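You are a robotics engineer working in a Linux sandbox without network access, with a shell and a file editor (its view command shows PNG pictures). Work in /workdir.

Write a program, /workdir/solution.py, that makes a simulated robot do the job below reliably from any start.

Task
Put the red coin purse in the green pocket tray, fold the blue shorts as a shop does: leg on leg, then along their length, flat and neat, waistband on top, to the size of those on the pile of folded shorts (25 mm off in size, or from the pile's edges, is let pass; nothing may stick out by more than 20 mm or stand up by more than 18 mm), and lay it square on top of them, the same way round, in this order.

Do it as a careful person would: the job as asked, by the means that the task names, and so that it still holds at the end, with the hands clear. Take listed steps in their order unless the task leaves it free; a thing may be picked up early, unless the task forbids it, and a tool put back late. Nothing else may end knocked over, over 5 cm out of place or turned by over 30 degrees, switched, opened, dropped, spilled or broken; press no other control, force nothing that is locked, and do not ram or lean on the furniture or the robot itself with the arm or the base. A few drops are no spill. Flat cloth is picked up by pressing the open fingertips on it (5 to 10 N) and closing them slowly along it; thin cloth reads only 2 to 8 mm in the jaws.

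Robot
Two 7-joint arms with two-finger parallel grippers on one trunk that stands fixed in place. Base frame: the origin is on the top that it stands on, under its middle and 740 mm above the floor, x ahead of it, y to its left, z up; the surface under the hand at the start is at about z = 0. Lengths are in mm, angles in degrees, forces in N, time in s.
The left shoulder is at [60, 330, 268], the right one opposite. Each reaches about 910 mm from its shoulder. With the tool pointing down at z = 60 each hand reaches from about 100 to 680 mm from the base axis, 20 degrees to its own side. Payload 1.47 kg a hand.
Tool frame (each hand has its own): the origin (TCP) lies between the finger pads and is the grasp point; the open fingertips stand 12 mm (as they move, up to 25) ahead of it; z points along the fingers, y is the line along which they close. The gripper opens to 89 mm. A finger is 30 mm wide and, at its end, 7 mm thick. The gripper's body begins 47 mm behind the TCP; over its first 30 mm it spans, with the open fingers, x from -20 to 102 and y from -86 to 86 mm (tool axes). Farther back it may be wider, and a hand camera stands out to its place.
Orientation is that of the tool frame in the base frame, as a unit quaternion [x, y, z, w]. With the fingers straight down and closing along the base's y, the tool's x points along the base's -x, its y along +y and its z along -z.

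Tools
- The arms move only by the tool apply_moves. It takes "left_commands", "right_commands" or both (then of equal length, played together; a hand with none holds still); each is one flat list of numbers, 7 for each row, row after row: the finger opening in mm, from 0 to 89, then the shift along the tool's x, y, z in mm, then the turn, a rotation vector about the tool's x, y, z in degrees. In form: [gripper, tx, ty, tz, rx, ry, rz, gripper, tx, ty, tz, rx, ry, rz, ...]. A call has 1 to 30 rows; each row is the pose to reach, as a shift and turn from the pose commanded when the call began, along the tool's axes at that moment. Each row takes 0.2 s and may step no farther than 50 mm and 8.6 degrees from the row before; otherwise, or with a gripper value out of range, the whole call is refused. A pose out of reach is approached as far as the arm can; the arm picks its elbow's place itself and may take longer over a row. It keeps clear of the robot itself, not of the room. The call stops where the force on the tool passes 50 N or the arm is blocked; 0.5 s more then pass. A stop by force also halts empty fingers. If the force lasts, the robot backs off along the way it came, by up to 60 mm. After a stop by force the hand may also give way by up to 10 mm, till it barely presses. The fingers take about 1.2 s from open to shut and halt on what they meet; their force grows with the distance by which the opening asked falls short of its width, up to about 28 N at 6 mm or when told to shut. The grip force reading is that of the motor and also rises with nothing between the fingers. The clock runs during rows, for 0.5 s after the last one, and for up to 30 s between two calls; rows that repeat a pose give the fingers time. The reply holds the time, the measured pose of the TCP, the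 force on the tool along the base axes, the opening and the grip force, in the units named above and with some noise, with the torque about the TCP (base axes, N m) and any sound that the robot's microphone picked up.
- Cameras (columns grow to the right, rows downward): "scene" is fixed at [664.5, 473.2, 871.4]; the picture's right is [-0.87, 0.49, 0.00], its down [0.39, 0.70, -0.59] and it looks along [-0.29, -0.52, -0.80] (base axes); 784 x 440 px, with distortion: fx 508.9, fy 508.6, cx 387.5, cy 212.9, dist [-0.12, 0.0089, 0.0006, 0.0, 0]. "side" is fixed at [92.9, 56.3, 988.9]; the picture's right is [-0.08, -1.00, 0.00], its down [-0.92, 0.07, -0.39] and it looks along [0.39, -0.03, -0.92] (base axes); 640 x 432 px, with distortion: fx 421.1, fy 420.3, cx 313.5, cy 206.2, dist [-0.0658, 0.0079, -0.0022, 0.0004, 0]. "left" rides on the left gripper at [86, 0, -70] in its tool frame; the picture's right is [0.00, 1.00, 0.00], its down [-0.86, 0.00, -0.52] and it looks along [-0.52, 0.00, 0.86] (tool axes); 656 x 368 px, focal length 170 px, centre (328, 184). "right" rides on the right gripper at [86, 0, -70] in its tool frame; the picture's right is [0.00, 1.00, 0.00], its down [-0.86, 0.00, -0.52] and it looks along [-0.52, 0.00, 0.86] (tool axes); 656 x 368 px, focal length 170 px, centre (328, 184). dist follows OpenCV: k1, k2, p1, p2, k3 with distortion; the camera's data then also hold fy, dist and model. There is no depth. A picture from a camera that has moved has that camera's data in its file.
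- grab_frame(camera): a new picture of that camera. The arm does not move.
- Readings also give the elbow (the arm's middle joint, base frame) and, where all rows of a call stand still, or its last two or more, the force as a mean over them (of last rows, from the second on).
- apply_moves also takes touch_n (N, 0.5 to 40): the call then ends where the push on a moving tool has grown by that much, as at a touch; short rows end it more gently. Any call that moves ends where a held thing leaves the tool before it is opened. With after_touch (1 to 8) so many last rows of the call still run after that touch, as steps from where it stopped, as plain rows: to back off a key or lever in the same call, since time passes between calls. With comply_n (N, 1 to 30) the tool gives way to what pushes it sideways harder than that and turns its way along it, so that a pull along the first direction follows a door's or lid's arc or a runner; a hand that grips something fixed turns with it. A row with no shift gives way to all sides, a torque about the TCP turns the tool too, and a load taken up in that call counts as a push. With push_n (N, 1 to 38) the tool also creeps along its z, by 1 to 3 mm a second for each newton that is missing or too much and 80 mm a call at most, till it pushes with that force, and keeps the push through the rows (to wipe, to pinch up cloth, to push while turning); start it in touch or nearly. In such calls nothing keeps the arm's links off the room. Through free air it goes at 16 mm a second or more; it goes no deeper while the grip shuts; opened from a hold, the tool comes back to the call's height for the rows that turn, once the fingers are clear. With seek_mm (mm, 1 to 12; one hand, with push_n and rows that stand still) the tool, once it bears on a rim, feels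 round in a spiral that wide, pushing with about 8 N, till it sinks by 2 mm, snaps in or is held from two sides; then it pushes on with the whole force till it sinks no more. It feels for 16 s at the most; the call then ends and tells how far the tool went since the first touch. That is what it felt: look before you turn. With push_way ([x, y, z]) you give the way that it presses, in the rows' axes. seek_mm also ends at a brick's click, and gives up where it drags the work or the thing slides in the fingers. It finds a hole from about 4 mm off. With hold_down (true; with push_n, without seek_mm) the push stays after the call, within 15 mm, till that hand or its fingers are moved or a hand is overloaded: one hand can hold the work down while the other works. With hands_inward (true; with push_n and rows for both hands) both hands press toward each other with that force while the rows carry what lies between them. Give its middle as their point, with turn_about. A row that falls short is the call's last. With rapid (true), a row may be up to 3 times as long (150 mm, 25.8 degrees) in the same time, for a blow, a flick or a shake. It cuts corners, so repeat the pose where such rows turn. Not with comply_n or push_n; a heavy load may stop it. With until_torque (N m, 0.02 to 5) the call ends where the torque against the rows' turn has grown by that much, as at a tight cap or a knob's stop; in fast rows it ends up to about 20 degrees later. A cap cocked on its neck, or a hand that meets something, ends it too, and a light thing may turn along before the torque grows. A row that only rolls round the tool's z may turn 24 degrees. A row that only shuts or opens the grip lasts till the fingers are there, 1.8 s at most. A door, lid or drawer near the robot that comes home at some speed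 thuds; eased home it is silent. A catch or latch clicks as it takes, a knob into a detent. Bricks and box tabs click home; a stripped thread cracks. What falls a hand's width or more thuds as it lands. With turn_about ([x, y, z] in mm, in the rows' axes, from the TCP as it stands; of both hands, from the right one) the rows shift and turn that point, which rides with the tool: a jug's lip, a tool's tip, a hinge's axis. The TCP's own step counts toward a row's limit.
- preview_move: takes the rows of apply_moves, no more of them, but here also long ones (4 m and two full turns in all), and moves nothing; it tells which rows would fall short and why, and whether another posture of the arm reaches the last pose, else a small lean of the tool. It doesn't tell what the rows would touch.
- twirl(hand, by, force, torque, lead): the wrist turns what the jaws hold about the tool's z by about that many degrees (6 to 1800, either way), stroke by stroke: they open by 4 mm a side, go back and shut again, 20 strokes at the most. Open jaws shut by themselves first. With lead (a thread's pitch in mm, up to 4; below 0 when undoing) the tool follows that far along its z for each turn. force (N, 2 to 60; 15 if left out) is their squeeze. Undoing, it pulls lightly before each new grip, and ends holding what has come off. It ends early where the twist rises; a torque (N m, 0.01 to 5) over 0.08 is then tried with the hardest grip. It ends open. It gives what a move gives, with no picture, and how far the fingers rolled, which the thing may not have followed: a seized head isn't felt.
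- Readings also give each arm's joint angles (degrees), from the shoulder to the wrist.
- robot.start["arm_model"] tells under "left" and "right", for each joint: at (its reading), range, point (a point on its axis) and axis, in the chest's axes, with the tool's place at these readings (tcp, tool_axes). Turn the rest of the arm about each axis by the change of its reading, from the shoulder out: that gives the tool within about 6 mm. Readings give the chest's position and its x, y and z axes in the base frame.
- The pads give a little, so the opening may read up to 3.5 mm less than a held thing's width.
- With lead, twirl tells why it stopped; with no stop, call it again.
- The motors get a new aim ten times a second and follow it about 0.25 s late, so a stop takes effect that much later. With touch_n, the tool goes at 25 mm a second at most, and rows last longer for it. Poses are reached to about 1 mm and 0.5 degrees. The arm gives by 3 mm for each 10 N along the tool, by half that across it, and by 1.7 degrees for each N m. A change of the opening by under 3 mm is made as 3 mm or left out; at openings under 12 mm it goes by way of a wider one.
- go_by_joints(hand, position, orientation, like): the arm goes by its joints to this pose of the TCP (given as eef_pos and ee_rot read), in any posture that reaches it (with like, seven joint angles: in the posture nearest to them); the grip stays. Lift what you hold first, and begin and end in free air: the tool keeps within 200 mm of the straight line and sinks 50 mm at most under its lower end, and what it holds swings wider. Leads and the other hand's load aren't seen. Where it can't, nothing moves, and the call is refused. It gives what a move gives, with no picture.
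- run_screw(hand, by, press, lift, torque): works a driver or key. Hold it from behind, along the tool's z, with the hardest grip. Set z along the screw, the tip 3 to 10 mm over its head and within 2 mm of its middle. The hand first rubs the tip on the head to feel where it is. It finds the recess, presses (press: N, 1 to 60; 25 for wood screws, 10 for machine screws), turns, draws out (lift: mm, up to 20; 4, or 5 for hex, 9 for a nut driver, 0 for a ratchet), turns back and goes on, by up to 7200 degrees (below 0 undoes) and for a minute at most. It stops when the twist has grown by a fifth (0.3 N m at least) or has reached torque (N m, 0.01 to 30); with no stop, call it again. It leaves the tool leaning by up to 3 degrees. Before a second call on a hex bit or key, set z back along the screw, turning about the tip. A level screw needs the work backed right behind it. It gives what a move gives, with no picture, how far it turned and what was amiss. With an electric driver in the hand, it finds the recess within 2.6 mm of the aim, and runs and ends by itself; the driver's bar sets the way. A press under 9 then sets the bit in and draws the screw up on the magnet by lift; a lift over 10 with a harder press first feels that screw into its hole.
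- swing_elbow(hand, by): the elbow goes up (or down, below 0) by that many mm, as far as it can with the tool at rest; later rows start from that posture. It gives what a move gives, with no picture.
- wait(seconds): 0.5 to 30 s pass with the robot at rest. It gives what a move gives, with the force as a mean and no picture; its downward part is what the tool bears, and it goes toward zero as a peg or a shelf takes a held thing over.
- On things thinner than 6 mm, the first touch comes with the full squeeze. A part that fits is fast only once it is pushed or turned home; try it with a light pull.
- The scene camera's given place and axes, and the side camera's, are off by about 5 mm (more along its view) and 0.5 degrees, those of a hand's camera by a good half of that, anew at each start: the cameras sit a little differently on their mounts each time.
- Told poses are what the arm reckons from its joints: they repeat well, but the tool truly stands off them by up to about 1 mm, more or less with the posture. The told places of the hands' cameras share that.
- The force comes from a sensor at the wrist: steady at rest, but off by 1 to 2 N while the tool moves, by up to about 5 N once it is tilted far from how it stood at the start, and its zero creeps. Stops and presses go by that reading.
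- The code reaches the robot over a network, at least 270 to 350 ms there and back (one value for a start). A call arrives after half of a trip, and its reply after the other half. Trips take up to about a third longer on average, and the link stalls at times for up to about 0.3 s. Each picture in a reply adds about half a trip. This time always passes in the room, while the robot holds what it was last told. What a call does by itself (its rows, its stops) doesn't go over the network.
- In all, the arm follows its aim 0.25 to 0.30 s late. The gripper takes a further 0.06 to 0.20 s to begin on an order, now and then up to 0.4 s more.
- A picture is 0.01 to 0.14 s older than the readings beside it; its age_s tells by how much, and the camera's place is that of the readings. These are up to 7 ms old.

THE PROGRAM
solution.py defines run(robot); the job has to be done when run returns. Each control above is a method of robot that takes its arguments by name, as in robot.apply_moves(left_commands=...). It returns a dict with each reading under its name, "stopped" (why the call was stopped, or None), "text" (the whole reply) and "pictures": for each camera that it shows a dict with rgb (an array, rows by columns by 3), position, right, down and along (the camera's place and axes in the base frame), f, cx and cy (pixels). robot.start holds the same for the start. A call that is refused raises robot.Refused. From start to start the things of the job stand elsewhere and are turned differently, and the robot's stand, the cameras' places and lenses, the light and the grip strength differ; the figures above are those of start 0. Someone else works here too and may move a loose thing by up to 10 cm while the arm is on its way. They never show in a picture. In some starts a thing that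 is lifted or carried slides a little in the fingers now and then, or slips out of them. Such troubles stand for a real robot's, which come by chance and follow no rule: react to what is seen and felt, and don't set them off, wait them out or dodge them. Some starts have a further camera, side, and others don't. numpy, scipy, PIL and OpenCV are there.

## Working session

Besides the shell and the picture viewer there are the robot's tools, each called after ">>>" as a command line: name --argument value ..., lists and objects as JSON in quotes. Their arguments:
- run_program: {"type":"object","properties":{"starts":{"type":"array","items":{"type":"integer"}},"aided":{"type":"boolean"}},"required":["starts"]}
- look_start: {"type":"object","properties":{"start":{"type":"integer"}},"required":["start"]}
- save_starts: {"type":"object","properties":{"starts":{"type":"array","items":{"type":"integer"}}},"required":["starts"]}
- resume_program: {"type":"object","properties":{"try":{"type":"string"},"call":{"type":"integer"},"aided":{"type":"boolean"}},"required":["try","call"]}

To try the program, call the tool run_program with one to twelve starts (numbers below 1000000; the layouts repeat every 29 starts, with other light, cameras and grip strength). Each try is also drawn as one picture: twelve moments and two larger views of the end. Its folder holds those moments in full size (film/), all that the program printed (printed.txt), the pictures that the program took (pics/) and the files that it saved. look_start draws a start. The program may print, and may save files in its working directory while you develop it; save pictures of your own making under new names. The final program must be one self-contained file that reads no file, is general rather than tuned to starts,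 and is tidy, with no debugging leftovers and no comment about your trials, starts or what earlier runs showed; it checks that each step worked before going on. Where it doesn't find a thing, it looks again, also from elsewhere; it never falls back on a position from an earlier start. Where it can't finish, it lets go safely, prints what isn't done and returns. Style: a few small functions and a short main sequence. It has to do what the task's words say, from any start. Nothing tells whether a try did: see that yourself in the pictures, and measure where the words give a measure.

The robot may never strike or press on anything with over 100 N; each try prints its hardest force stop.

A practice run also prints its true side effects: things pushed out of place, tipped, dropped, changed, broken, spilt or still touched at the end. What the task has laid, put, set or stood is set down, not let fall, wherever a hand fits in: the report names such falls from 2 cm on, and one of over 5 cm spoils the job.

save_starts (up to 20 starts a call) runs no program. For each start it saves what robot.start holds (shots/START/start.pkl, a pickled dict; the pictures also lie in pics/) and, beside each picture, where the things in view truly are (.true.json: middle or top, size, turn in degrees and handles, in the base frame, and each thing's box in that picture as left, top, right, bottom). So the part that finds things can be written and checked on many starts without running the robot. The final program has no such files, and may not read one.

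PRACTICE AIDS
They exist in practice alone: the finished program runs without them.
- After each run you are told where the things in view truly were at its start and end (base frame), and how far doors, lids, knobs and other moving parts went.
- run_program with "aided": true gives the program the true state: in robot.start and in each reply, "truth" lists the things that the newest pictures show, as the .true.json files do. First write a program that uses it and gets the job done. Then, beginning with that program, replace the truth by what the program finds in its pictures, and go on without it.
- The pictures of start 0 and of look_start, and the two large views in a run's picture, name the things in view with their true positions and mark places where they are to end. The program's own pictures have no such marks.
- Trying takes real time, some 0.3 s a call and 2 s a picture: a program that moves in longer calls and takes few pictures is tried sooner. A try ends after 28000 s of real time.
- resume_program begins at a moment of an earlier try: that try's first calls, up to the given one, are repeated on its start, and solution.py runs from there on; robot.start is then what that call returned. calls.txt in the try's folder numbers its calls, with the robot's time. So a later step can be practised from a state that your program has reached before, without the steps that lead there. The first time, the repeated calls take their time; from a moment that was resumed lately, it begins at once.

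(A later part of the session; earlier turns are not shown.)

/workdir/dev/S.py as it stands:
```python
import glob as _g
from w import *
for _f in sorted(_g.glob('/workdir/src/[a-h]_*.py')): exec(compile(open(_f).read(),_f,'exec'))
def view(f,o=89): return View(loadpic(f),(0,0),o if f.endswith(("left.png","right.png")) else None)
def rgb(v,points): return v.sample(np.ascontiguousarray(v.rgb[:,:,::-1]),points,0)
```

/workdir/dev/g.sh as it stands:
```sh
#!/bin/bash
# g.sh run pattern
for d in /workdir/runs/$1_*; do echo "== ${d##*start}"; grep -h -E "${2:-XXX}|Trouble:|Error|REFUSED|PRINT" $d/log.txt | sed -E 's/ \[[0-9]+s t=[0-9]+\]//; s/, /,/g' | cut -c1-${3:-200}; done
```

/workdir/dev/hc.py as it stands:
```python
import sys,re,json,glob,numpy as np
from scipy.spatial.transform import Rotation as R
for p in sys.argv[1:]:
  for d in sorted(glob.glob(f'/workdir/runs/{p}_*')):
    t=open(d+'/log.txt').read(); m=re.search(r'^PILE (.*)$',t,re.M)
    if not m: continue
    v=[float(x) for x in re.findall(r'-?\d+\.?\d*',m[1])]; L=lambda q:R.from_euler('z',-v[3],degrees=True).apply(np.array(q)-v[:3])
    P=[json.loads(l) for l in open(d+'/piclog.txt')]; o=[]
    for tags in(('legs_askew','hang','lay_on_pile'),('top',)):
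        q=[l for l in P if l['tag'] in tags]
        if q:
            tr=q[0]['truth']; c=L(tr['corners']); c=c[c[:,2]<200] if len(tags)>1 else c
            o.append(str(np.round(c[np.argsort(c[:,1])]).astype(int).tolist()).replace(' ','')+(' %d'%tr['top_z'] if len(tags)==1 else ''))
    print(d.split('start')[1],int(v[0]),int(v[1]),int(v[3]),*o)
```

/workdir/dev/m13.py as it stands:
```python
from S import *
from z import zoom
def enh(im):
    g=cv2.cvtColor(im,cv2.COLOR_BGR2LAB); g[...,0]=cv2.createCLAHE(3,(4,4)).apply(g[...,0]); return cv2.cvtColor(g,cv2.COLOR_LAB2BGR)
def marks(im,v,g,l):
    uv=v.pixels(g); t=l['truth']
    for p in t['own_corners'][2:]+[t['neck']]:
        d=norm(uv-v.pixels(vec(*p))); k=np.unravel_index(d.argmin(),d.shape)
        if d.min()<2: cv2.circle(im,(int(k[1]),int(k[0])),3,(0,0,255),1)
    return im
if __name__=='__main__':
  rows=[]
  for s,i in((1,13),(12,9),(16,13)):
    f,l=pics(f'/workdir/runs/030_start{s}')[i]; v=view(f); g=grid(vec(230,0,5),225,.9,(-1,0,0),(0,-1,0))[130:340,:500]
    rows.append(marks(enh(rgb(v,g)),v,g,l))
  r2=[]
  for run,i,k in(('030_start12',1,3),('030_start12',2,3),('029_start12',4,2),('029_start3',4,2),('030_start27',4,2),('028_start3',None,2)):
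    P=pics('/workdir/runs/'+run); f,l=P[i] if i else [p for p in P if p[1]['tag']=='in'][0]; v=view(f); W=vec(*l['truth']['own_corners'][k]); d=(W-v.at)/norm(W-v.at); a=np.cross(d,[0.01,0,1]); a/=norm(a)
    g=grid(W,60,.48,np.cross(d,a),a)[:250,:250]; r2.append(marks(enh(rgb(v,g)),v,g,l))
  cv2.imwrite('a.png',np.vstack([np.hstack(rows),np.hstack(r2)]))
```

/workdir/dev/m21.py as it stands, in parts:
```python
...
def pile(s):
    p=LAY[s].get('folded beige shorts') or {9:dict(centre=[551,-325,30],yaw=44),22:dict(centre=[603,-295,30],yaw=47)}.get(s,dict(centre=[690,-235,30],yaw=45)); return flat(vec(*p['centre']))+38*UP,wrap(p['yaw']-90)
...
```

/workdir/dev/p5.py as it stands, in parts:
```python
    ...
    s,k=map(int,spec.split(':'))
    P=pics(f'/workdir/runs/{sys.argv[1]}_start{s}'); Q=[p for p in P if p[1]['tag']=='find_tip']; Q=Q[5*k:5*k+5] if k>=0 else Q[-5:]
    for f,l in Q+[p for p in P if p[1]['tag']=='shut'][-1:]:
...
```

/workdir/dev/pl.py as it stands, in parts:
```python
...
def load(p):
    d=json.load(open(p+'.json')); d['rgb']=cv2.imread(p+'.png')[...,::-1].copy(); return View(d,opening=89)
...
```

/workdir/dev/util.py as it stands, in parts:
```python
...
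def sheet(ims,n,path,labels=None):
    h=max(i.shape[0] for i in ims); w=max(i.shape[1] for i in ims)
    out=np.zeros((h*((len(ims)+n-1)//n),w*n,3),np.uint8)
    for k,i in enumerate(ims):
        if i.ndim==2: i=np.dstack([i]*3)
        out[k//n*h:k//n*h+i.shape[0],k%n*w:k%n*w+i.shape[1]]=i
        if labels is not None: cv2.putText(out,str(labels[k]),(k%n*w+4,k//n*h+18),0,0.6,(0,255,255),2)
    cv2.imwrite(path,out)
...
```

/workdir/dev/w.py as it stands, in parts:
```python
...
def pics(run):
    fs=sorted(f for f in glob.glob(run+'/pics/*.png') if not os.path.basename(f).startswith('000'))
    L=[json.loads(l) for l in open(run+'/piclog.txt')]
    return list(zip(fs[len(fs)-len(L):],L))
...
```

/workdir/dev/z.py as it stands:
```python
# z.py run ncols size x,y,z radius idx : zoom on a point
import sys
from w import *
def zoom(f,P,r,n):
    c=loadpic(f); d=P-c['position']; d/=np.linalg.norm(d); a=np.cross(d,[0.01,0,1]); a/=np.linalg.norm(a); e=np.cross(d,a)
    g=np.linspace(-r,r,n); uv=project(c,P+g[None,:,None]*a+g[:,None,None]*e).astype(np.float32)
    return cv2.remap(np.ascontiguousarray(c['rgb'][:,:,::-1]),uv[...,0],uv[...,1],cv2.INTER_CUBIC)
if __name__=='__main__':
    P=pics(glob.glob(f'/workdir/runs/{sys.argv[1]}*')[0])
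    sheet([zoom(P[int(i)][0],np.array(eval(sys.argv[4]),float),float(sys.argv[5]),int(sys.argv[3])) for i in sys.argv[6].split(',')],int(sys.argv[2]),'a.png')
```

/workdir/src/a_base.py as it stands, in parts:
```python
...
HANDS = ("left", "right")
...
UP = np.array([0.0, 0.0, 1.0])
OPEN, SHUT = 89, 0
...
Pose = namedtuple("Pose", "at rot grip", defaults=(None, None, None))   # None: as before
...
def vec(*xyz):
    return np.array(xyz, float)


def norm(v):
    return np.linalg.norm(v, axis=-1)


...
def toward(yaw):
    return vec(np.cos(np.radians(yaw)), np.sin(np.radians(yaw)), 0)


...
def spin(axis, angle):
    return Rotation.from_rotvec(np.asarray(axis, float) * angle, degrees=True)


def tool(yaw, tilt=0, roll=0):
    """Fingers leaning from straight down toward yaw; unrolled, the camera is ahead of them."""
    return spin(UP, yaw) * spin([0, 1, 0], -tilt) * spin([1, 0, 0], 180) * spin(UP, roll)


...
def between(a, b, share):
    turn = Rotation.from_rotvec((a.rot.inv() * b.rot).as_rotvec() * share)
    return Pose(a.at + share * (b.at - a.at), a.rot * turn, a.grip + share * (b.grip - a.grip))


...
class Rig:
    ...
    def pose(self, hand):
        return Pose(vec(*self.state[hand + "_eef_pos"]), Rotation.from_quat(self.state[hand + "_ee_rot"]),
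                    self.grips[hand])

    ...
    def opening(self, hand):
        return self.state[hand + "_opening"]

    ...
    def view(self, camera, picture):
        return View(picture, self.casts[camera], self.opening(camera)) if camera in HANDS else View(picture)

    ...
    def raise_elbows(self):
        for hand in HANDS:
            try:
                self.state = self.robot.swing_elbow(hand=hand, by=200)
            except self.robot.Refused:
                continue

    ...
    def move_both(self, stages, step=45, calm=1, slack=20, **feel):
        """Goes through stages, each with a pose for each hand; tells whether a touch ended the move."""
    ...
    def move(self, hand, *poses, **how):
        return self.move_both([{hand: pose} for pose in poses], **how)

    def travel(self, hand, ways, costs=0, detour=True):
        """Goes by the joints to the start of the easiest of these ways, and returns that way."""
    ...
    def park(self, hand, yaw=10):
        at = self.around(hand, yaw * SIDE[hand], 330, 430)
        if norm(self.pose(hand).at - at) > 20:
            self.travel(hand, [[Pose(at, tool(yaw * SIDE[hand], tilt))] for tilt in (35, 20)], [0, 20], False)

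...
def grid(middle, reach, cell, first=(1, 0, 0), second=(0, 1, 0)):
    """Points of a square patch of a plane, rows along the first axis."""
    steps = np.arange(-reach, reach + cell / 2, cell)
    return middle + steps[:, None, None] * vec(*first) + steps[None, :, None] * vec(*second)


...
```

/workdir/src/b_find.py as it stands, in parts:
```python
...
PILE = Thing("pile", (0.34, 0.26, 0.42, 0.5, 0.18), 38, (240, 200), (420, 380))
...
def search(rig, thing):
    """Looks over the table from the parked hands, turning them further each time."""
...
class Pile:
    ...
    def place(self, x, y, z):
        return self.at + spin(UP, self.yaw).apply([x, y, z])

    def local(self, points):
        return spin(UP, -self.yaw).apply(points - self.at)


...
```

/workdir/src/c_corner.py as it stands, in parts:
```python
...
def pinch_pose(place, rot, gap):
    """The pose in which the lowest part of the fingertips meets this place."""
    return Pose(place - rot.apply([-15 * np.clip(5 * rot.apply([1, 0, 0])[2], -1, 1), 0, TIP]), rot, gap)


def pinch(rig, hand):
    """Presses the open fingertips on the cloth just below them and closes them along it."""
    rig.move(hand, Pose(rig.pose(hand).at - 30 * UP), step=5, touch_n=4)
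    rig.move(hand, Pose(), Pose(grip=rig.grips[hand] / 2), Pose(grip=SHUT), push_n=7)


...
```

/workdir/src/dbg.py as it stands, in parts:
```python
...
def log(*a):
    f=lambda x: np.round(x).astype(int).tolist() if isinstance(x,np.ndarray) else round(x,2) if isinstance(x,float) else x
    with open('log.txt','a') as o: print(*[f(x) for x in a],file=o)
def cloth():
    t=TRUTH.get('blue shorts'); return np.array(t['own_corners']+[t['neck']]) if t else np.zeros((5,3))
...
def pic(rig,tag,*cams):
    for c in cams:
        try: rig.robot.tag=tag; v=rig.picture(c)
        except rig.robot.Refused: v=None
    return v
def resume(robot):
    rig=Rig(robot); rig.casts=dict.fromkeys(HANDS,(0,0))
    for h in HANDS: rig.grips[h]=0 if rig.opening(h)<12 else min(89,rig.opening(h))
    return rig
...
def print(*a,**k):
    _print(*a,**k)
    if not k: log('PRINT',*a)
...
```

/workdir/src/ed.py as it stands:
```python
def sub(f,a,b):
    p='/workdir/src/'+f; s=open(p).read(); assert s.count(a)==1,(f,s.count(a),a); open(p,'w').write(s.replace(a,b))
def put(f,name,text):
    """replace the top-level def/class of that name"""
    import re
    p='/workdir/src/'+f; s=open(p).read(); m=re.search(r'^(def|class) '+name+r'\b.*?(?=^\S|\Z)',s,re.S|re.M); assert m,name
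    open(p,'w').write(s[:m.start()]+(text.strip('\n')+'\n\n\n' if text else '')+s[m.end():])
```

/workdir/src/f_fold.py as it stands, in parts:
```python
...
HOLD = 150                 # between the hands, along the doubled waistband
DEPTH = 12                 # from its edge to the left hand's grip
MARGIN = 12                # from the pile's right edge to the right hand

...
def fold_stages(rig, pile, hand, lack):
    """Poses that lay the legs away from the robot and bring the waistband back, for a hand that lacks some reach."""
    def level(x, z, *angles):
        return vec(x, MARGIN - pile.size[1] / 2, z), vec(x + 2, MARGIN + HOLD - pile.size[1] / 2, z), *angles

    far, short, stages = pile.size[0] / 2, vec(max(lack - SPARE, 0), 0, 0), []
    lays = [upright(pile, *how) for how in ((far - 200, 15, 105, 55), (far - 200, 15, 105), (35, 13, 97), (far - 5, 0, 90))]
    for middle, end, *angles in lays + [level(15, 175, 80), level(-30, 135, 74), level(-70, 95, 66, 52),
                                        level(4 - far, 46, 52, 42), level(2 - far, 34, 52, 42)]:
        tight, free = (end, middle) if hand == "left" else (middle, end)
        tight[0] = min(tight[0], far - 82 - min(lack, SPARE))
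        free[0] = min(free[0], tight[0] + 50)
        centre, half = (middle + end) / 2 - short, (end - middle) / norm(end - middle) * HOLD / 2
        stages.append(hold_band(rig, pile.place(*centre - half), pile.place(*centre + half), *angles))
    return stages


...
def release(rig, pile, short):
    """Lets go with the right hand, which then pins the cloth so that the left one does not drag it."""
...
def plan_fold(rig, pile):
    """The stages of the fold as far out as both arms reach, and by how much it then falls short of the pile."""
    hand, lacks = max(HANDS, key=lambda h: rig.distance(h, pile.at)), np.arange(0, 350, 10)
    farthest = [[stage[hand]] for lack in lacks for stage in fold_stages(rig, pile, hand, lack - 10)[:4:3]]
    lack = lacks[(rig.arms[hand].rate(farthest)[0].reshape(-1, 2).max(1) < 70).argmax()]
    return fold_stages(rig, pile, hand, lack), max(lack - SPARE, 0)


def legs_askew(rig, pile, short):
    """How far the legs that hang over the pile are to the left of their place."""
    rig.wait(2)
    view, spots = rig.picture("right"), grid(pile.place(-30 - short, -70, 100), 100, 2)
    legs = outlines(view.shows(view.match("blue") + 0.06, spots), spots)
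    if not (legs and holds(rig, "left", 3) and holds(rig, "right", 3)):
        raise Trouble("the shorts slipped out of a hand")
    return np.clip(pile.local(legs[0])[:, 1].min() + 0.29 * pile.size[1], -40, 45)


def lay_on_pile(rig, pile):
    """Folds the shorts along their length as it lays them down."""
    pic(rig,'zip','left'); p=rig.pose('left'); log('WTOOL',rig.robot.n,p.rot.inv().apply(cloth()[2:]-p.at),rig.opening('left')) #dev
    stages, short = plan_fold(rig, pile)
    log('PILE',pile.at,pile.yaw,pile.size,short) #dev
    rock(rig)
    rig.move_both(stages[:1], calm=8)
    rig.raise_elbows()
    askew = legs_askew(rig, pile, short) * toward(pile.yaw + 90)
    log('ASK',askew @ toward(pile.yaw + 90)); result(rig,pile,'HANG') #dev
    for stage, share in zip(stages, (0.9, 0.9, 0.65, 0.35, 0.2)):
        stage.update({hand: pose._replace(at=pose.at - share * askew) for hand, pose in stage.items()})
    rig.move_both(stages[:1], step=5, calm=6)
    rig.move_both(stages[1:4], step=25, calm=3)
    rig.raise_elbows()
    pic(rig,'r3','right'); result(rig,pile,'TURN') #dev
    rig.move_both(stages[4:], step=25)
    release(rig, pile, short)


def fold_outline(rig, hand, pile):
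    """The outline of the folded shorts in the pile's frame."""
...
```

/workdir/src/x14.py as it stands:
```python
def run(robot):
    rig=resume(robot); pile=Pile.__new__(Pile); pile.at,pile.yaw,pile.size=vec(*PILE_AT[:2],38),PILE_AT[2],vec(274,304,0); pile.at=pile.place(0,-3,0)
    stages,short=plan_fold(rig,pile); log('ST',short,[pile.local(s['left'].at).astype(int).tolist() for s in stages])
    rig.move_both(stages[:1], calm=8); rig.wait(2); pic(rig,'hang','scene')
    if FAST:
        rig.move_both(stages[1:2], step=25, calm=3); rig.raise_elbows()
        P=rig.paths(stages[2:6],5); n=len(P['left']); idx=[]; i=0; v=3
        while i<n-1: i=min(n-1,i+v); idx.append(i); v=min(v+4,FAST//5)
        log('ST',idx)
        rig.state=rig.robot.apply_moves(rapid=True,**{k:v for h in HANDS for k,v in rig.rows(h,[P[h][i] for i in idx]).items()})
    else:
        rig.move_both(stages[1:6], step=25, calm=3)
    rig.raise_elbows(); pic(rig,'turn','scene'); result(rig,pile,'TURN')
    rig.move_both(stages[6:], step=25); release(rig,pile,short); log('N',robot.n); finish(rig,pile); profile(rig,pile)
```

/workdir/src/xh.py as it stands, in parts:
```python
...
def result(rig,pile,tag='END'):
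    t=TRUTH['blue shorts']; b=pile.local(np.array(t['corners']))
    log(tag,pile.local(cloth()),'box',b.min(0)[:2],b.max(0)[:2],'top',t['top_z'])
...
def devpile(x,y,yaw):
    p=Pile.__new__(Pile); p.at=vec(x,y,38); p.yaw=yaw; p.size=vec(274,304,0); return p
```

View /workdir/dev/a.png

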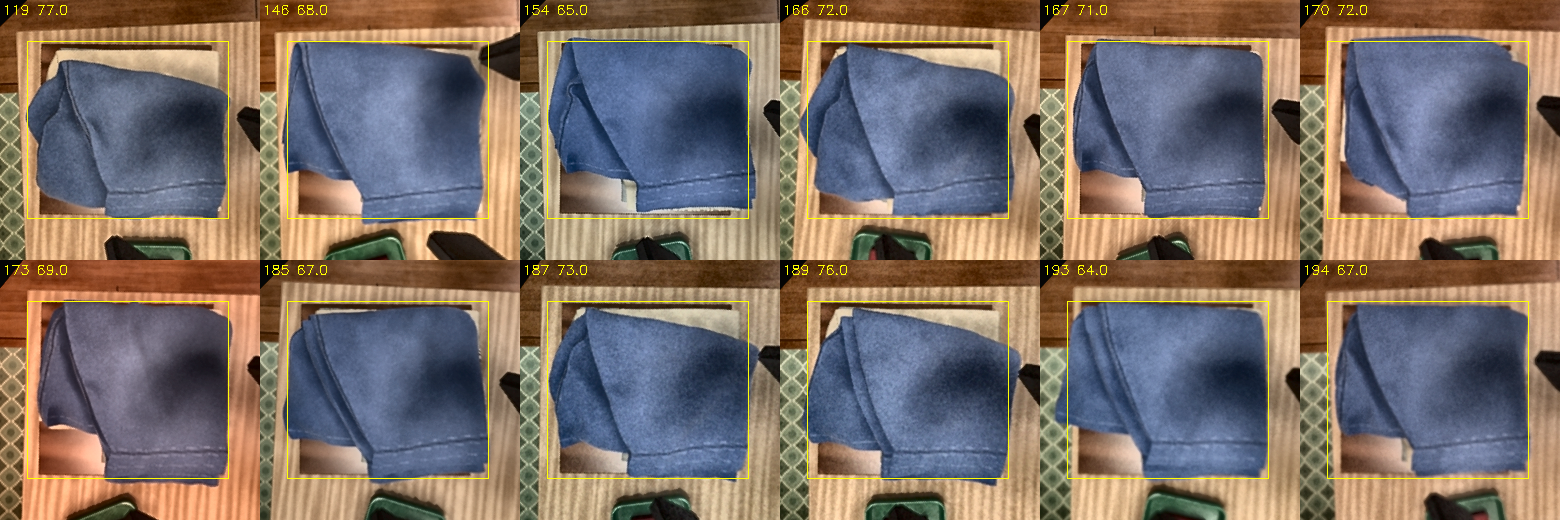

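```bash
cd /workdir/dev; python3 hc.py 145 | cut -d' ' -f1-5; cat > tu.py <<'E'
import sys,re
from m13 import *
ims=[]
for s in sys.argv[2:]:
    d=f'/workdir/runs/{sys.argv[1]}_start{s}'
    t=open(d+'/log.txt').read(); m=re.search(r'^PILE (.*)$',t,re.M)
    q=[float(x) for x in re.findall(r'-?\d+\.?\d*',m[1])]; P,A=vec(*q[:3]),q[3]; col=[]; N=250
    for f,l in pics(d):
        if l['tag'] in('legs_askew','r3'):
            v=view(f); g=grid(P+(60 if l['tag']!='r3' else 5)*UP,220,440/N,-toward(A),-toward(A+90))[:N,:N]; col.append(enh(rgb(v,g)))
    ims.append(cv2.putText(np.vstack(col),s,(2,14),0,.5,(0,255,255),1))
sheet(ims,6,'a.png')
E
python3 tu.py 145 119 166 187 189 167 154
```

```text
119 654 -361 -47 [[-76,-77,106],[-21,-60,107],[5,174,180]]
146 516 -86 -46 [[-86,-81,116],[-22,-58,100],[-3,182,189]]
154 547 -330 -47 [[-88,-97,95],[-34,-72,90],[3,169,185]]
166 653 -365 -41 [[-43,-99,108],[-63,-99,128],[8,167,189]]
167 605 -297 -44 [[-94,-74,96],[-34,-67,95],[1,182,180],[-61,197,193]]
170 697 -255 -43 [[-23,-54,124],[-26,184,192]]
173 630 -256 -43 [[-84,-72,97],[-33,-54,100],[7,167,140],[-57,196,194]]
185 574 -293 -41 [[-40,-74,88],[-2,157,159]]
187 651 -223 -44 [[-47,-95,103],[-13,178,189]]
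189 560 -313 -45 [[-37,-88,105],[-88,-86,103],[-1,162,190],[-70,192,185]]
193 565 -309 -44 [[-41,-89,91],[-94,-81,96],[-27,198,191]]
194 594 -280 -47 [[-89,-70,91],[-35,-61,90],[3,183,191],[-61,201,191]]
```

View /workdir/dev/a.png

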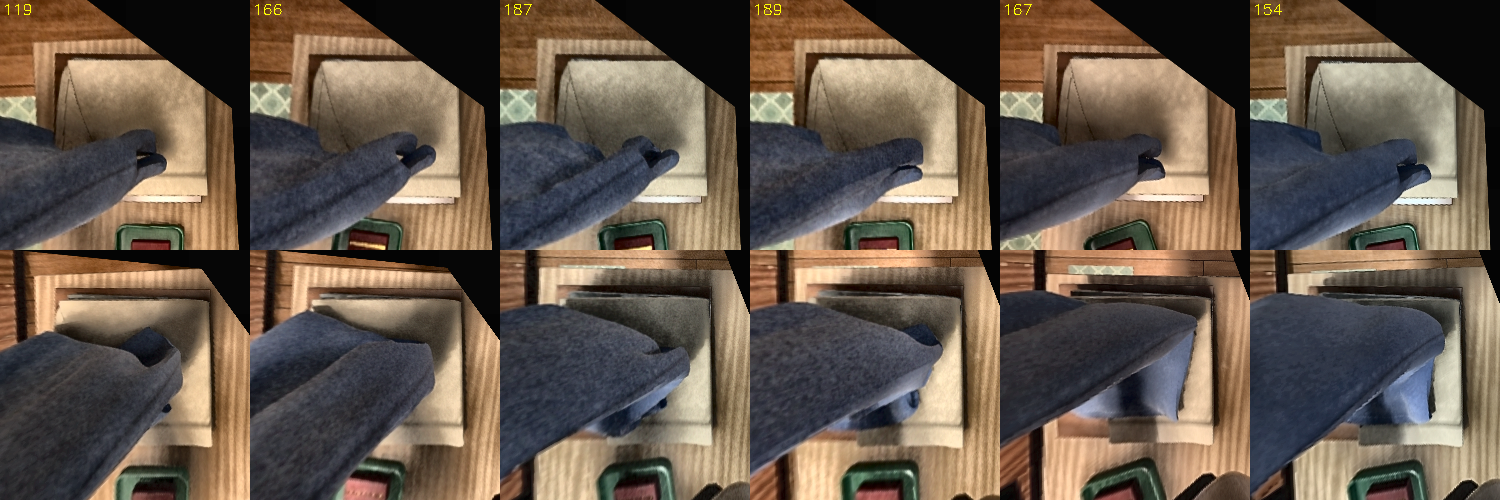

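```bash
cd /workdir/dev; grep -n -E "^#|PILE|ASK" ../runs/145_start189/log.txt | sed -n '/PILE/,/release/p' | cut -c1-210 | head -16; cd ../src; cat > x28.py <<'E'
def corners_now(rig,pile,tag):
    c=pile.local(np.array(TRUTH['blue shorts']['corners'])); c=c[c[:,2]<200]; log('ST',tag,pile.local(cloth())[[0,1,3,4]],c[np.argsort(c[:,1])])
def run(robot):
    rig=resume(robot); pile=devpile(560,-313,-45.5); pile.size=vec(270,300,0)
    stages,short=plan_fold(rig,pile)
    rig.move_both(stages[1:2],step=25); pic(rig,'st','right'); corners_now(rig,pile,1)
    for a,b,n in((1,2,3),(2,3,2)):
        for k in range(1,n+1):
            rig.move_both([{h:between(stages[a][h]._replace(grip=0),stages[b][h]._replace(grip=0),k/n) for h in HANDS}],step=25); pic(rig,'st','right'); corners_now(rig,pile,a+k/n)
E
./mk x28.py
```

```text
82:PILE [560, -313, 38] -45.71 [273, 301, 0] 0
83:#79 [679s t=195] rock L(481 76 513) o=6.1 F(-0 -1 2) q(-1 -37 28 131 26 21 -65) R(483 -63 603) o=5.8 F(-0 2 -3) q(83 8 -70 57 28 98 61) 
84:#80 [704s t=198] rock L(488 103 568) o=6.1 F(-1 0 1) q(-40 -57 60 142 25 -24 -51) R(488 -54 607) o=5.8 F(0 2 -1) q(95 -23 -54 85 5 67 55) 
85:#81 [726s t=201] rock L(481 76 514) o=6.1 F(-1 -1 2) q(-0 -37 27 131 25 20 -63) R(482 -63 603) o=5.8 F(-0 2 -3) q(87 8 -74 58 28 98 60) 
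86:#82 [750s t=204] rock L(487 102 569) o=6.1 F(-1 1 0) q(-40 -58 59 142 24 -24 -50) R(488 -54 607) o=5.8 F(0 1 -1) q(98 -24 -55 84 2 68 56) 
87:#83 [777s t=207] lay_on_pile L(597 -155 515) o=6.1 F(-7 -1 1) q(-82 -42 105 100 7 -27 -36) R(480 -253 551) o=6.1 F(6 3 -1) q(50 -42 -24 117 -26 56 99) 
88:#84 [792s t=209] raise_elbows L(597 -155 516) o=6.1 F(-7 -1 1) q(-98 -28 140 95 35 -32 -83) 
90:#85 [803s t=210] raise_elbows R(480 -252 552) o=6.1 F(6 4 -1) q(28 -38 -13 118 -7 52 86) 
92:#86 [820s t=213] legs_askew 
93:#87   pic18 right legs_askew [[620,-161,70],[637,-212,72],[607,-139,511],[601,-134,498],[468,-218,547]] 558.0
94:ASK 2.8
96:#88 [840s t=216] lay_on_pile L(597 -156 514) o=6.1 F(-11 -3 1) q(-97 -29 139 95 36 -31 -84) R(477 -254 552) o=6.1 F(10 5 -2) q(28 -38 -12 118 -7 52 86) 
97:#89 [880s t=221] lay_on_pile L(622 -346 300) o=6.1 F(-6 -4 0) q(-106 -85 112 45 53 -12 -72) R(527 -486 304) o=5.8 F(5 6 0) q(53 -61 -76 135 -6 32 26) 
98:#90 [908s t=224] raise_elbows L(623 -346 299) o=6.1 F(-6 -4 0) q(-106 -84 82 44 -54 -12 56) 
100:#91 [928s t=226] raise_elbows R(528 -485 305) o=5.8 F(5 6 0) q(17 -12 -53 129 63 58 -22) 
102:#92   pic19 right r3 [[617,-159,40],[621,-224,39],[636,-330,300],[632,-320,290],[506,-455,302]] 311.0
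```

>>> resume_program --try "145_start189" --call 88 --aided true

```text
start 189: the program ran to its end; ended at 228 s after 12 calls; force stops 0; side effects: din shorts is still touched; picture: runs/146_start189/film.png
truly, at the start (base frame, mm): red coin purse middle [265.0, -402.0, 10.0], turned 148.0 degrees; din dish top [392.0, -136.0, 4.0], turned 137.0 degrees; blue shorts middle [295.0, -666.0, 34.0], its own corners (two of the hem, then the upper outer ends) [[326.0, -701.0, 1.0], [393.0, -589.0, 1.0], [308.0, -531.0, 5.0], [201.0, -637.0, 2.0]], the middle of its top edge [322.0, -593.0, 1.0], 18% lying open; green pocket tray middle [392.0, -136.0, 11.0], turned 137.0 degrees; folded beige shorts middle [562.0, -313.0, 30.0], turned 45.0 degrees; folded grey shorts middle [585.0, -317.0, 14.0], turned 42.0 degrees; linen board middle [567.0, -311.0, 3.0], turned 44.0 degrees
truly, at the end (base frame, mm): red coin purse middle [391.0, -134.0, 14.0], turned 47.0 degrees; din dish top [392.0, -136.0, 4.0], turned 137.0 degrees; blue shorts middle [605.0, -375.0, 143.0], its own corners (two of the hem, then the upper outer ends) [[616.0, -165.0, 44.0], [619.0, -223.0, 40.0], [634.0, -330.0, 298.0], [631.0, -319.0, 288.0]], the middle of its top edge [508.0, -458.0, 297.0], 22% lying open; folded beige shorts middle [562.0, -313.0, 30.0], turned 45.0 degrees; folded grey shorts middle [585.0, -317.0, 14.0], turned 42.0 degrees; linen board middle [567.0, -311.0, 3.0], turned 44.0 degrees; green pocket tray middle [392.0, -136.0, 11.0], turned 137.0 degrees
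```

```bash
cd /workdir/dev; ./g.sh 146 "^(ST|CRASH)" 200; cat > st2.py <<'E'
# st2.py x,y,yaw N cols tags globs
import sys,re
from m13 import *
q=[float(x) for x in sys.argv[1].split(',')]; P,A=vec(q[0],q[1],38),q[2]; N=int(sys.argv[2]); ims=[]
for d in [d for g in sys.argv[5:] for d in sorted(glob.glob(f'/workdir/runs/{g}_*'))]:
    for f,l in pics(d):
        if l['tag'] in sys.argv[4].split(','):
            v=view(f); g=grid(P+10*UP,190,380/N,-toward(A),-toward(A+90))[:N,:N]; ims.append(cv2.putText(enh(rgb(v,g)),d[14:17]+' '+str(l['truth']['top_z']),(2,14),0,.45,(0,255,255),1))
sheet(ims,int(sys.argv[3]),'a.png')
E
python3 st2.py 560,-313,-45.5 260 6 st 146
```

```text
== 189
ST 1 [[-66,138,-4],[-22,113,1],[-101,157,400],[-135,-2,452]] [[-40,-91,50],[-90,-88,47],[-1,161,122],[-67,190,128]]
ST 1.33 [[-68,139,-3],[-24,106,2],[-71,148,373],[-103,-15,423]] [[-64,-95,16],[-3,-86,16],[25,157,108],[-65,162,6]]
ST 1.67 [[-68,140,-1],[-24,106,1],[-42,138,346],[-73,-28,394]] [[-52,-83,6],[32,-83,71],[-83,143,0],[60,149,82]]
ST 2.0 [[-68,141,1],[-24,106,1],[-12,126,320],[-41,-42,365]] [[-38,-94,12],[50,-93,58],[86,139,67],[-82,144,5]]
ST 2.5 [[-68,142,2],[-24,106,2],[22,89,283],[10,-90,313]] [[94,-100,81],[-36,-95,13],[111,119,85],[-80,144,10]]
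ST 3.0 [[-66,144,6],[-23,105,2],[54,46,250],[67,-139,259]] [[-35,-96,13],[115,120,32],[-76,144,17]]
```

View /workdir/dev/a.png

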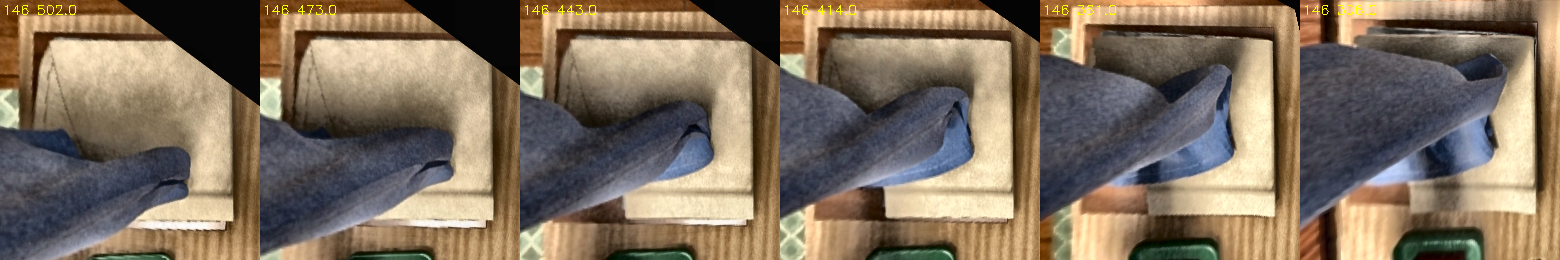

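```bash
cd /workdir/src; python3 - <<'E'
from ed import *
put('f_fold.py','upright','''
def upright(pile, bend, skew, pitch, lead=0, lift=0):
    """The waistband when the legs lie in place up to a line across the pile and the rest hangs above that line."""
    hinge, arc = vec(bend, 0, 0), np.radians(pitch)
    curve = vec(42 * np.sin(arc) + 25 * (1 - np.cos(arc)), 0, 42 * (1 - np.cos(arc)) + 25 * (arc - np.sin(arc)))
    unfolded = vec(1.5 * pile.size[0] + 42, MARGIN - pile.size[1] / 2, 0) + [[0, 0, 0], [0, HOLD, 0]]
    ends = spin(toward(90 - skew), -90).apply(unfolded - hinge) + hinge - curve
    return *(ends + [[lead, 0, lift], [lead / 3, 0, lift]]), pitch
''')
sub('f_fold.py',"lays = [upright(pile, *how) for how in ((far - 200, 15, 105, 55), (far - 200, 15, 105), (35, 13, 97), (far - 5, 0, 90))]","lays = [upright(pile, far - back, *how) for back, *how in LANDING]")
sub('f_fold.py',"MARGIN = 12 ","""LANDING = ((200, 15, 105, -10, 55), (200, 15, 105, -10), (170, 14, 103, -30),     # the right hand lags, then leads:
           (120, 13, 97, 35), (85, 11, 95, 25), (5, 0, 90))                       # that sweeps the inner hem corners out
MARGIN = 12 """)
sub('f_fold.py',"[:4:3]","[:6:5]")
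sub('f_fold.py',"(0.9, 0.9, 0.65, 0.35, 0.2)","(0.9, 0.9, 0.8, 0.7, 0.6, 0.35, 0.2)")
sub('f_fold.py',"stages[1:4]","stages[1:6]")
sub('f_fold.py',"stages[4:]","stages[6:]")
sub('f_fold.py',"0.29 * pile.size[1], -40, 45","0.27 * pile.size[1], -40, 40")
E
cat > x29.py <<'E'
def run(robot):
    rig=resume(robot); pile=devpile(*PL); pile.size=vec(272,301,0)
    stages,short=plan_fold(rig,pile)
    askew=ASK*toward(pile.yaw+90)
    for stage, share in zip(stages, (0.9, 0.9, 0.8, 0.7, 0.6, 0.35, 0.2)):
        stage.update({hand: pose._replace(at=pose.at - share * askew) for hand, pose in stage.items()})
    rig.move_both(stages[:1], step=5, calm=6)
    rig.move_both(stages[1:6], step=25, calm=3); pic(rig,'st','right')
    rig.raise_elbows(); rig.move_both(stages[6:], step=25); release(rig,pile,short)
    rig.park('left'); fold_outline(rig,'right',pile)
E
./v 'PL=(560,-313,-45.7);ASK=0' x29.py
```

```text
(no output)
```

>>> resume_program --try "145_start189" --call 88 --aided true

```text
start 189: the program ran to its end; ended at 255 s after 14 calls; force stops 0; side effects: none; picture: runs/147_start189/film.png
truly, at the start (base frame, mm): red coin purse middle [265.0, -402.0, 10.0], turned 148.0 degrees; din dish top [392.0, -136.0, 4.0], turned 137.0 degrees; blue shorts middle [295.0, -666.0, 34.0], its own corners (two of the hem, then the upper outer ends) [[326.0, -701.0, 1.0], [393.0, -589.0, 1.0], [308.0, -531.0, 5.0], [201.0, -637.0, 2.0]], the middle of its top edge [322.0, -593.0, 1.0], 18% lying open; green pocket tray middle [392.0, -136.0, 11.0], turned 137.0 degrees; folded beige shorts middle [562.0, -313.0, 30.0], turned 45.0 degrees; folded grey shorts middle [585.0, -317.0, 14.0], turned 42.0 degrees; linen board middle [567.0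, -311.0, 3.0], turned 44.0 degrees
truly, at the end (base frame, mm): red coin purse middle [391.0, -134.0, 14.0], turned 47.0 degrees; din dish top [392.0, -136.0, 4.0], turned 137.0 degrees; blue shorts middle [554.0, -330.0, 49.0], its own corners (two of the hem, then the upper outer ends) [[626.0, -159.0, 51.0], [626.0, -216.0, 40.0], [487.0, -193.0, 53.0], [489.0, -180.0, 38.0]], the middle of its top edge [366.0, -306.0, 42.0], 32% lying open; folded beige shorts middle [562.0, -312.0, 30.0], turned 45.0 degrees; folded grey shorts middle [585.0, -317.0, 14.0], turned 42.0 degrees; linen board middle [567.0, -311.0, 3.0], turned 44.0 degrees; green pocket tray middle [392.0, -136.0, 11.0], turned 137.0 degrees
```

```bash
cd /workdir/dev; ./g.sh 147 "^(ST|CRASH|END|SEEN)" 200; python3 st2.py 560,-313,-45.5 260 6 st,top 147
```

```text
== 189
END [[-64,155,13],[-23,115,2],[-137,32,15],[-145,42,0],[-141,-134,4]] box [-140,-143] [129,155] top 77.0
SEEN [-143,-162] [136,166]
```

View /workdir/dev/a.png

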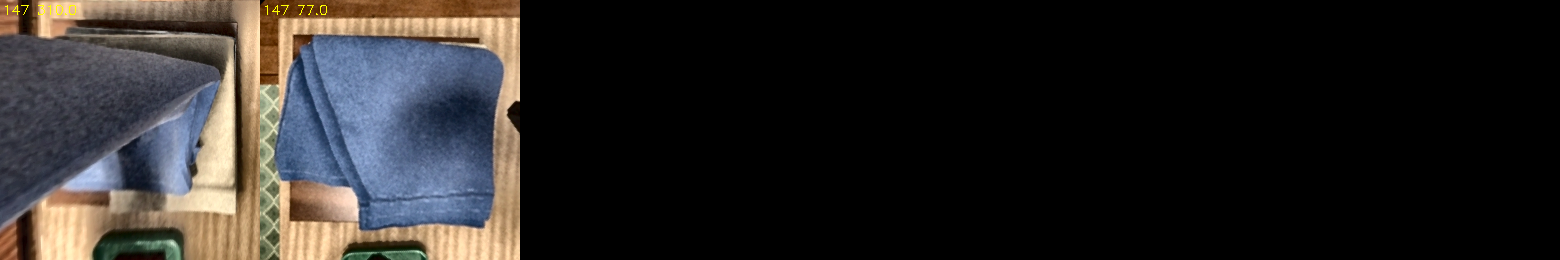

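```bash
cd /workdir/dev; python3 - <<'E'
import json,glob,cv2,numpy as np
ims=[]
for s in (16,27):
    T={}
    for f in glob.glob(f'/workdir/shots/{s}/pics/*.true.json'):
        j=json.load(open(f))
        for t in j if isinstance(j,list) else j['things']: T[t['name']]=t
    for n,t in T.items(): print(s,n,t.get('centre'),t.get('size'),t.get('yaw'))
    ims.append(cv2.imread(glob.glob(f'/workdir/shots/{s}/pics/*scene.png')[0]))
cv2.imwrite('a.png',np.hstack([cv2.resize(i,(784,440)) for i in ims]))
E
cat /tmp/pf.py
```

```text
16 red coin purse [479.0, 297.0, 10.0] [80.0, 48.0, 20.0] -145.0
16 din dish None [102.0, 132.0] -135.0
16 blue shorts [772.0, 303.0, 34.0] None None
16 folded beige shorts [422.0, 592.0, 30.0] [317.0, 278.0, 16.0] 139.0
16 folded grey shorts [425.0, 613.0, 14.0] [317.0, 278.0, 16.0] 136.0
16 linen board [420.0, 596.0, 3.0] [310.0, 310.0, 6.0] 137.0
16 green pocket tray [238.0, 429.0, 11.0] [110.0, 140.0, 22.0] -135.0
27 red coin purse [279.0, -361.0, 10.0] [80.0, 48.0, 20.0] 72.0
27 din dish None [102.0, 132.0] 103.0
27 blue shorts [97.0, -579.0, 34.0] None None
27 green pocket tray [468.0, -261.0, 11.0] [110.0, 140.0, 22.0] 103.0
27 folded beige shorts [502.0, -516.0, 30.0] [317.0, 278.0, 16.0] -1.0
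import sys,pickle,json,glob
exec(open('/workdir/solution.py').read().split('# ================= development')[0])
class R: start=pickle.load(open('/workdir/shots/0/start.pkl','rb'))
rig=Rig(R)
for s,(x,y,a) in {3:(654,-358,-45),21:(654,-358,-41.8),27:(500,-513,-91.3),16:(424,590,49),4:(664,-284,-41),25:(695,-254,-43),0:(620,220,1)}.items():
    p=devpile(x,y,a); st,sh=plan_fold(rig,p); h=max(HANDS,key=lambda h:rig.distance(h,p.at))
    print(s,sh,[int(rig.arms[h].rate([[k[h]]])[0][0]) for k in st],p.local(st[3][h].at).round())
```

View /workdir/dev/a.png

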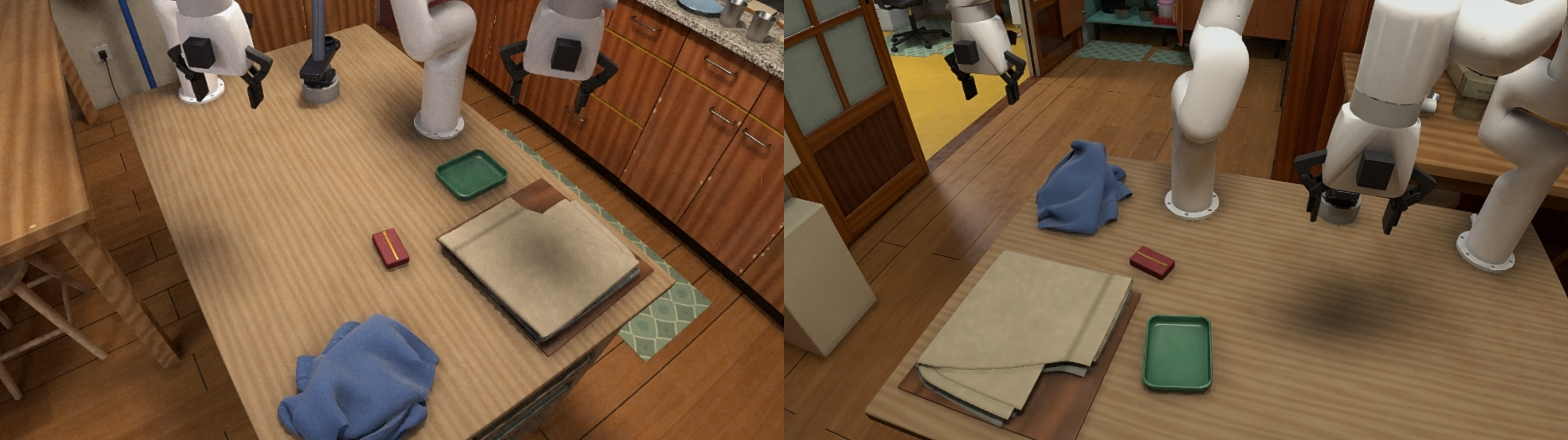

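```bash
cd /workdir/src; cat > x30.py <<'E'
def run(robot):
    rig=resume(robot); pile=devpile(*PL); pile.size=vec(272,301,0); hand='right'
    rot=tool(pile.yaw+90)
    at=lambda x,z,lean=0: pinch_pose(pile.place(x,GY,z),spin(toward(pile.yaw+90),lean)*rot,80)
    ways=[]
    for t in (90,-90):
        rot=tool(pile.yaw+t); ways.append([at(108,120),at(108,35),at(-100,320),at(120,25,40)])
    w=rig.travel(hand,ways); rot=w[0].rot; rig.move(hand,*w[:2]); pinch(rig,hand); log('ST',rig.opening(hand),rig.robot.n)
    go=lambda *ps,**k: rig.move(hand,*[at(*p)._replace(grip=0) for p in ps],**k)
    go((100,80),step=20); pic(rig,'sc','scene'); result(rig,pile,'ST')
    go((40,200),(-60,320),(-140,320),step=25,calm=3); pic(rig,'sc','scene',hand); result(rig,pile,'ST')
    go((-160,290),(-20,200),(70,110),(108,50),(108,14),step=25,calm=3); pic(rig,'sc','scene')
    rig.move(hand, Pose(grip=80), Pose(rig.pose(hand).at + 100 * UP), Pose(grip=OPEN), step=20)
    fold_outline(rig,'right',pile)
E
./v 'PL=(560,-313,-45.7);GY=-15' x30.py; tail -2 ../runs/147_start189/calls.txt | cut -c1-100; cat > ../dev/sc.py <<'E'
# sc.py x,y,yaw N cols runs : scene/hand pictures tagged sc, and top views
import sys,re
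from m13 import *
q=[float(x) for x in sys.argv[1].split(',')]; P,A=vec(q[0],q[1],38),q[2]; N=int(sys.argv[2]); ims=[]
for d in [d for g in sys.argv[4:] for d in sorted(glob.glob(f'/workdir/runs/{g}*'))]:
    for f,l in pics(d):
        v=view(f)
        if l['tag']=='top': g=grid(P+10*UP,205,410/N,-toward(A),-toward(A+90))[:N,:N]
        elif l['tag']=='sc': c=vec(*l['truth']['centre']); e=(c-v.at)/norm(c-v.at); a=np.cross(e,[0.01,0,1]); a/=norm(a); g=grid(c,230,460/N,np.cross(e,a),a)[:N,:N]
        else: continue
        ims.append(cv2.putText(enh(rgb(v,g)),d[14:17]+' '+str(l['truth']['top_z']),(2,14),0,.45,(0,255,255),1))
sheet(ims,int(sys.argv[3]),'a.png')
E
```

```text
101 253.9 s go_by_joints
102 254.2 s grab_frame
```

>>> resume_program --try "147_start189" --call 102 --aided true

```text
start 189: the program ran to its end; ended at 256 s after 1 calls; force stops 0; side effects: none; picture: runs/148_start189/film.png
truly, at the start (base frame, mm): red coin purse middle [265.0, -402.0, 10.0], turned 148.0 degrees; din dish top [392.0, -136.0, 4.0], turned 137.0 degrees; blue shorts middle [295.0, -666.0, 34.0], its own corners (two of the hem, then the upper outer ends) [[326.0, -701.0, 1.0], [393.0, -589.0, 1.0], [308.0, -531.0, 5.0], [201.0, -637.0, 2.0]], the middle of its top edge [322.0, -593.0, 1.0], 18% lying open; green pocket tray middle [392.0, -136.0, 11.0], turned 137.0 degrees; folded beige shorts middle [562.0, -313.0, 30.0], turned 45.0 degrees; folded grey shorts middle [585.0, -317.0, 14.0], turned 42.0 degrees; linen board middle [567.0, -311.0, 3.0], turned 44.0 degrees
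truly, at the end (base frame, mm): red coin purse middle [391.0, -134.0, 14.0], turned 47.0 degrees; din dish top [392.0, -136.0, 4.0], turned 137.0 degrees; blue shorts middle [554.0, -330.0, 49.0], its own corners (two of the hem, then the upper outer ends) [[626.0, -159.0, 51.0], [626.0, -216.0, 40.0], [487.0, -193.0, 53.0], [489.0, -180.0, 38.0]], the middle of its top edge [366.0, -306.0, 42.0], 32% lying open; folded beige shorts middle [562.0, -312.0, 30.0], turned 45.0 degrees
```

```bash
cd /workdir/dev; ./g.sh 148 "^(ST|CRASH|END|SEEN)" 200; python3 sc.py 560,-313,-45.5 260 6 148
```

```text
== 189
CRASH Traceback (most recent call last):
<run_path>.Trouble: the right arm found no wayTraceback (most recent call last):
  File "/workdir/dev/sc.py", line 6, in <module>
    for f,l in pics(d):
               ~~~~^^^
  File "/workdir/dev/w.py", line 7, in pics
    L=[json.loads(l) for l in open(run+'/piclog.txt')]
                              ~~~~^^^^^^^^^^^^^^^^^^^
FileNotFoundError: [Errno 2] No such file or directory: '/workdir/runs/148_start189/piclog.txt'
```

```bash
cd /workdir/src; sed -i 's/,at(120,25,40)\]/]/' x30.py; sed -i 's/w=rig.travel(hand,ways)/log("ST",rig.arms[hand].rate(ways)[0]); w=rig.travel(hand,ways)/; s/at=lambda x,z,lean=0:/at=lambda x,z,lean=-8:/' x30.py; ./v 'PL=(560,-313,-45.7);GY=-15' x30.py
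```

```text
(no output)
```

>>> resume_program --try "147_start189" --call 102 --aided true

```text
start 189: the program ran to its end; ended at 294 s after 15 calls; force stops 0; side effects: none; picture: runs/149_start189/film.png
truly, at the start (base frame, mm): red coin purse middle [265.0, -402.0, 10.0], turned 148.0 degrees; din dish top [392.0, -136.0, 4.0], turned 137.0 degrees; blue shorts middle [295.0, -666.0, 34.0], its own corners (two of the hem, then the upper outer ends) [[326.0, -701.0, 1.0], [393.0, -589.0, 1.0], [308.0, -531.0, 5.0], [201.0, -637.0, 2.0]], the middle of its top edge [322.0, -593.0, 1.0], 18% lying open; green pocket tray middle [392.0, -136.0, 11.0], turned 137.0 degrees; folded beige shorts middle [562.0, -313.0, 30.0], turned 45.0 degrees; folded grey shorts middle [585.0, -317.0, 14.0], turned 42.0 degrees; linen board middle [567.0, -311.0, 3.0], turned 44.0 degrees
truly, at the end (base frame, mm): red coin purse middle [391.0, -134.0, 14.0], turned 47.0 degrees; din dish top [392.0, -136.0, 4.0], turned 137.0 degrees; blue shorts middle [564.0, -330.0, 57.0], its own corners (two of the hem, then the upper outer ends) [[569.0, -226.0, 41.0], [584.0, -284.0, 40.0], [543.0, -200.0, 63.0], [522.0, -180.0, 39.0]], the middle of its top edge [399.0, -291.0, 52.0], 25% lying open; folded beige shorts middle [562.0, -312.0, 30.0], turned 45.0 degrees; folded grey shorts middle [585.0, -317.0, 14.0], turned 42.0 degrees; linen board middle [567.0, -311.0, 3.0], turned 44.0 degrees; green pocket tray middle [392.0, -136.0, 11.0], turned 137.0 degrees
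```

```bash
cd /workdir/dev; ./g.sh 149 "^(ST|CRASH|END|SEEN)" 200; python3 sc.py 560,-313,-45.5 260 6 149
```

```text
== 189
ST [1,0]
ST 6.4 5
ST [[-59,156,13],[-23,115,2],[-97,48,17],[-131,47,3],[-127,-122,21]] box [-127,-146] [124,156] top 136.0
ST [[-106,69,71],[-73,37,102],[-227,35,122],[-190,56,75],[-201,-55,76]] box [-181,-141] [-82,93] top 381.0
END [[-56,67,3],[-4,37,2],[-93,67,25],[-122,66,1],[-128,-100,14]] box [-131,-125] [150,87] top 97.0
SEEN [-131,-131] [143,132]
```

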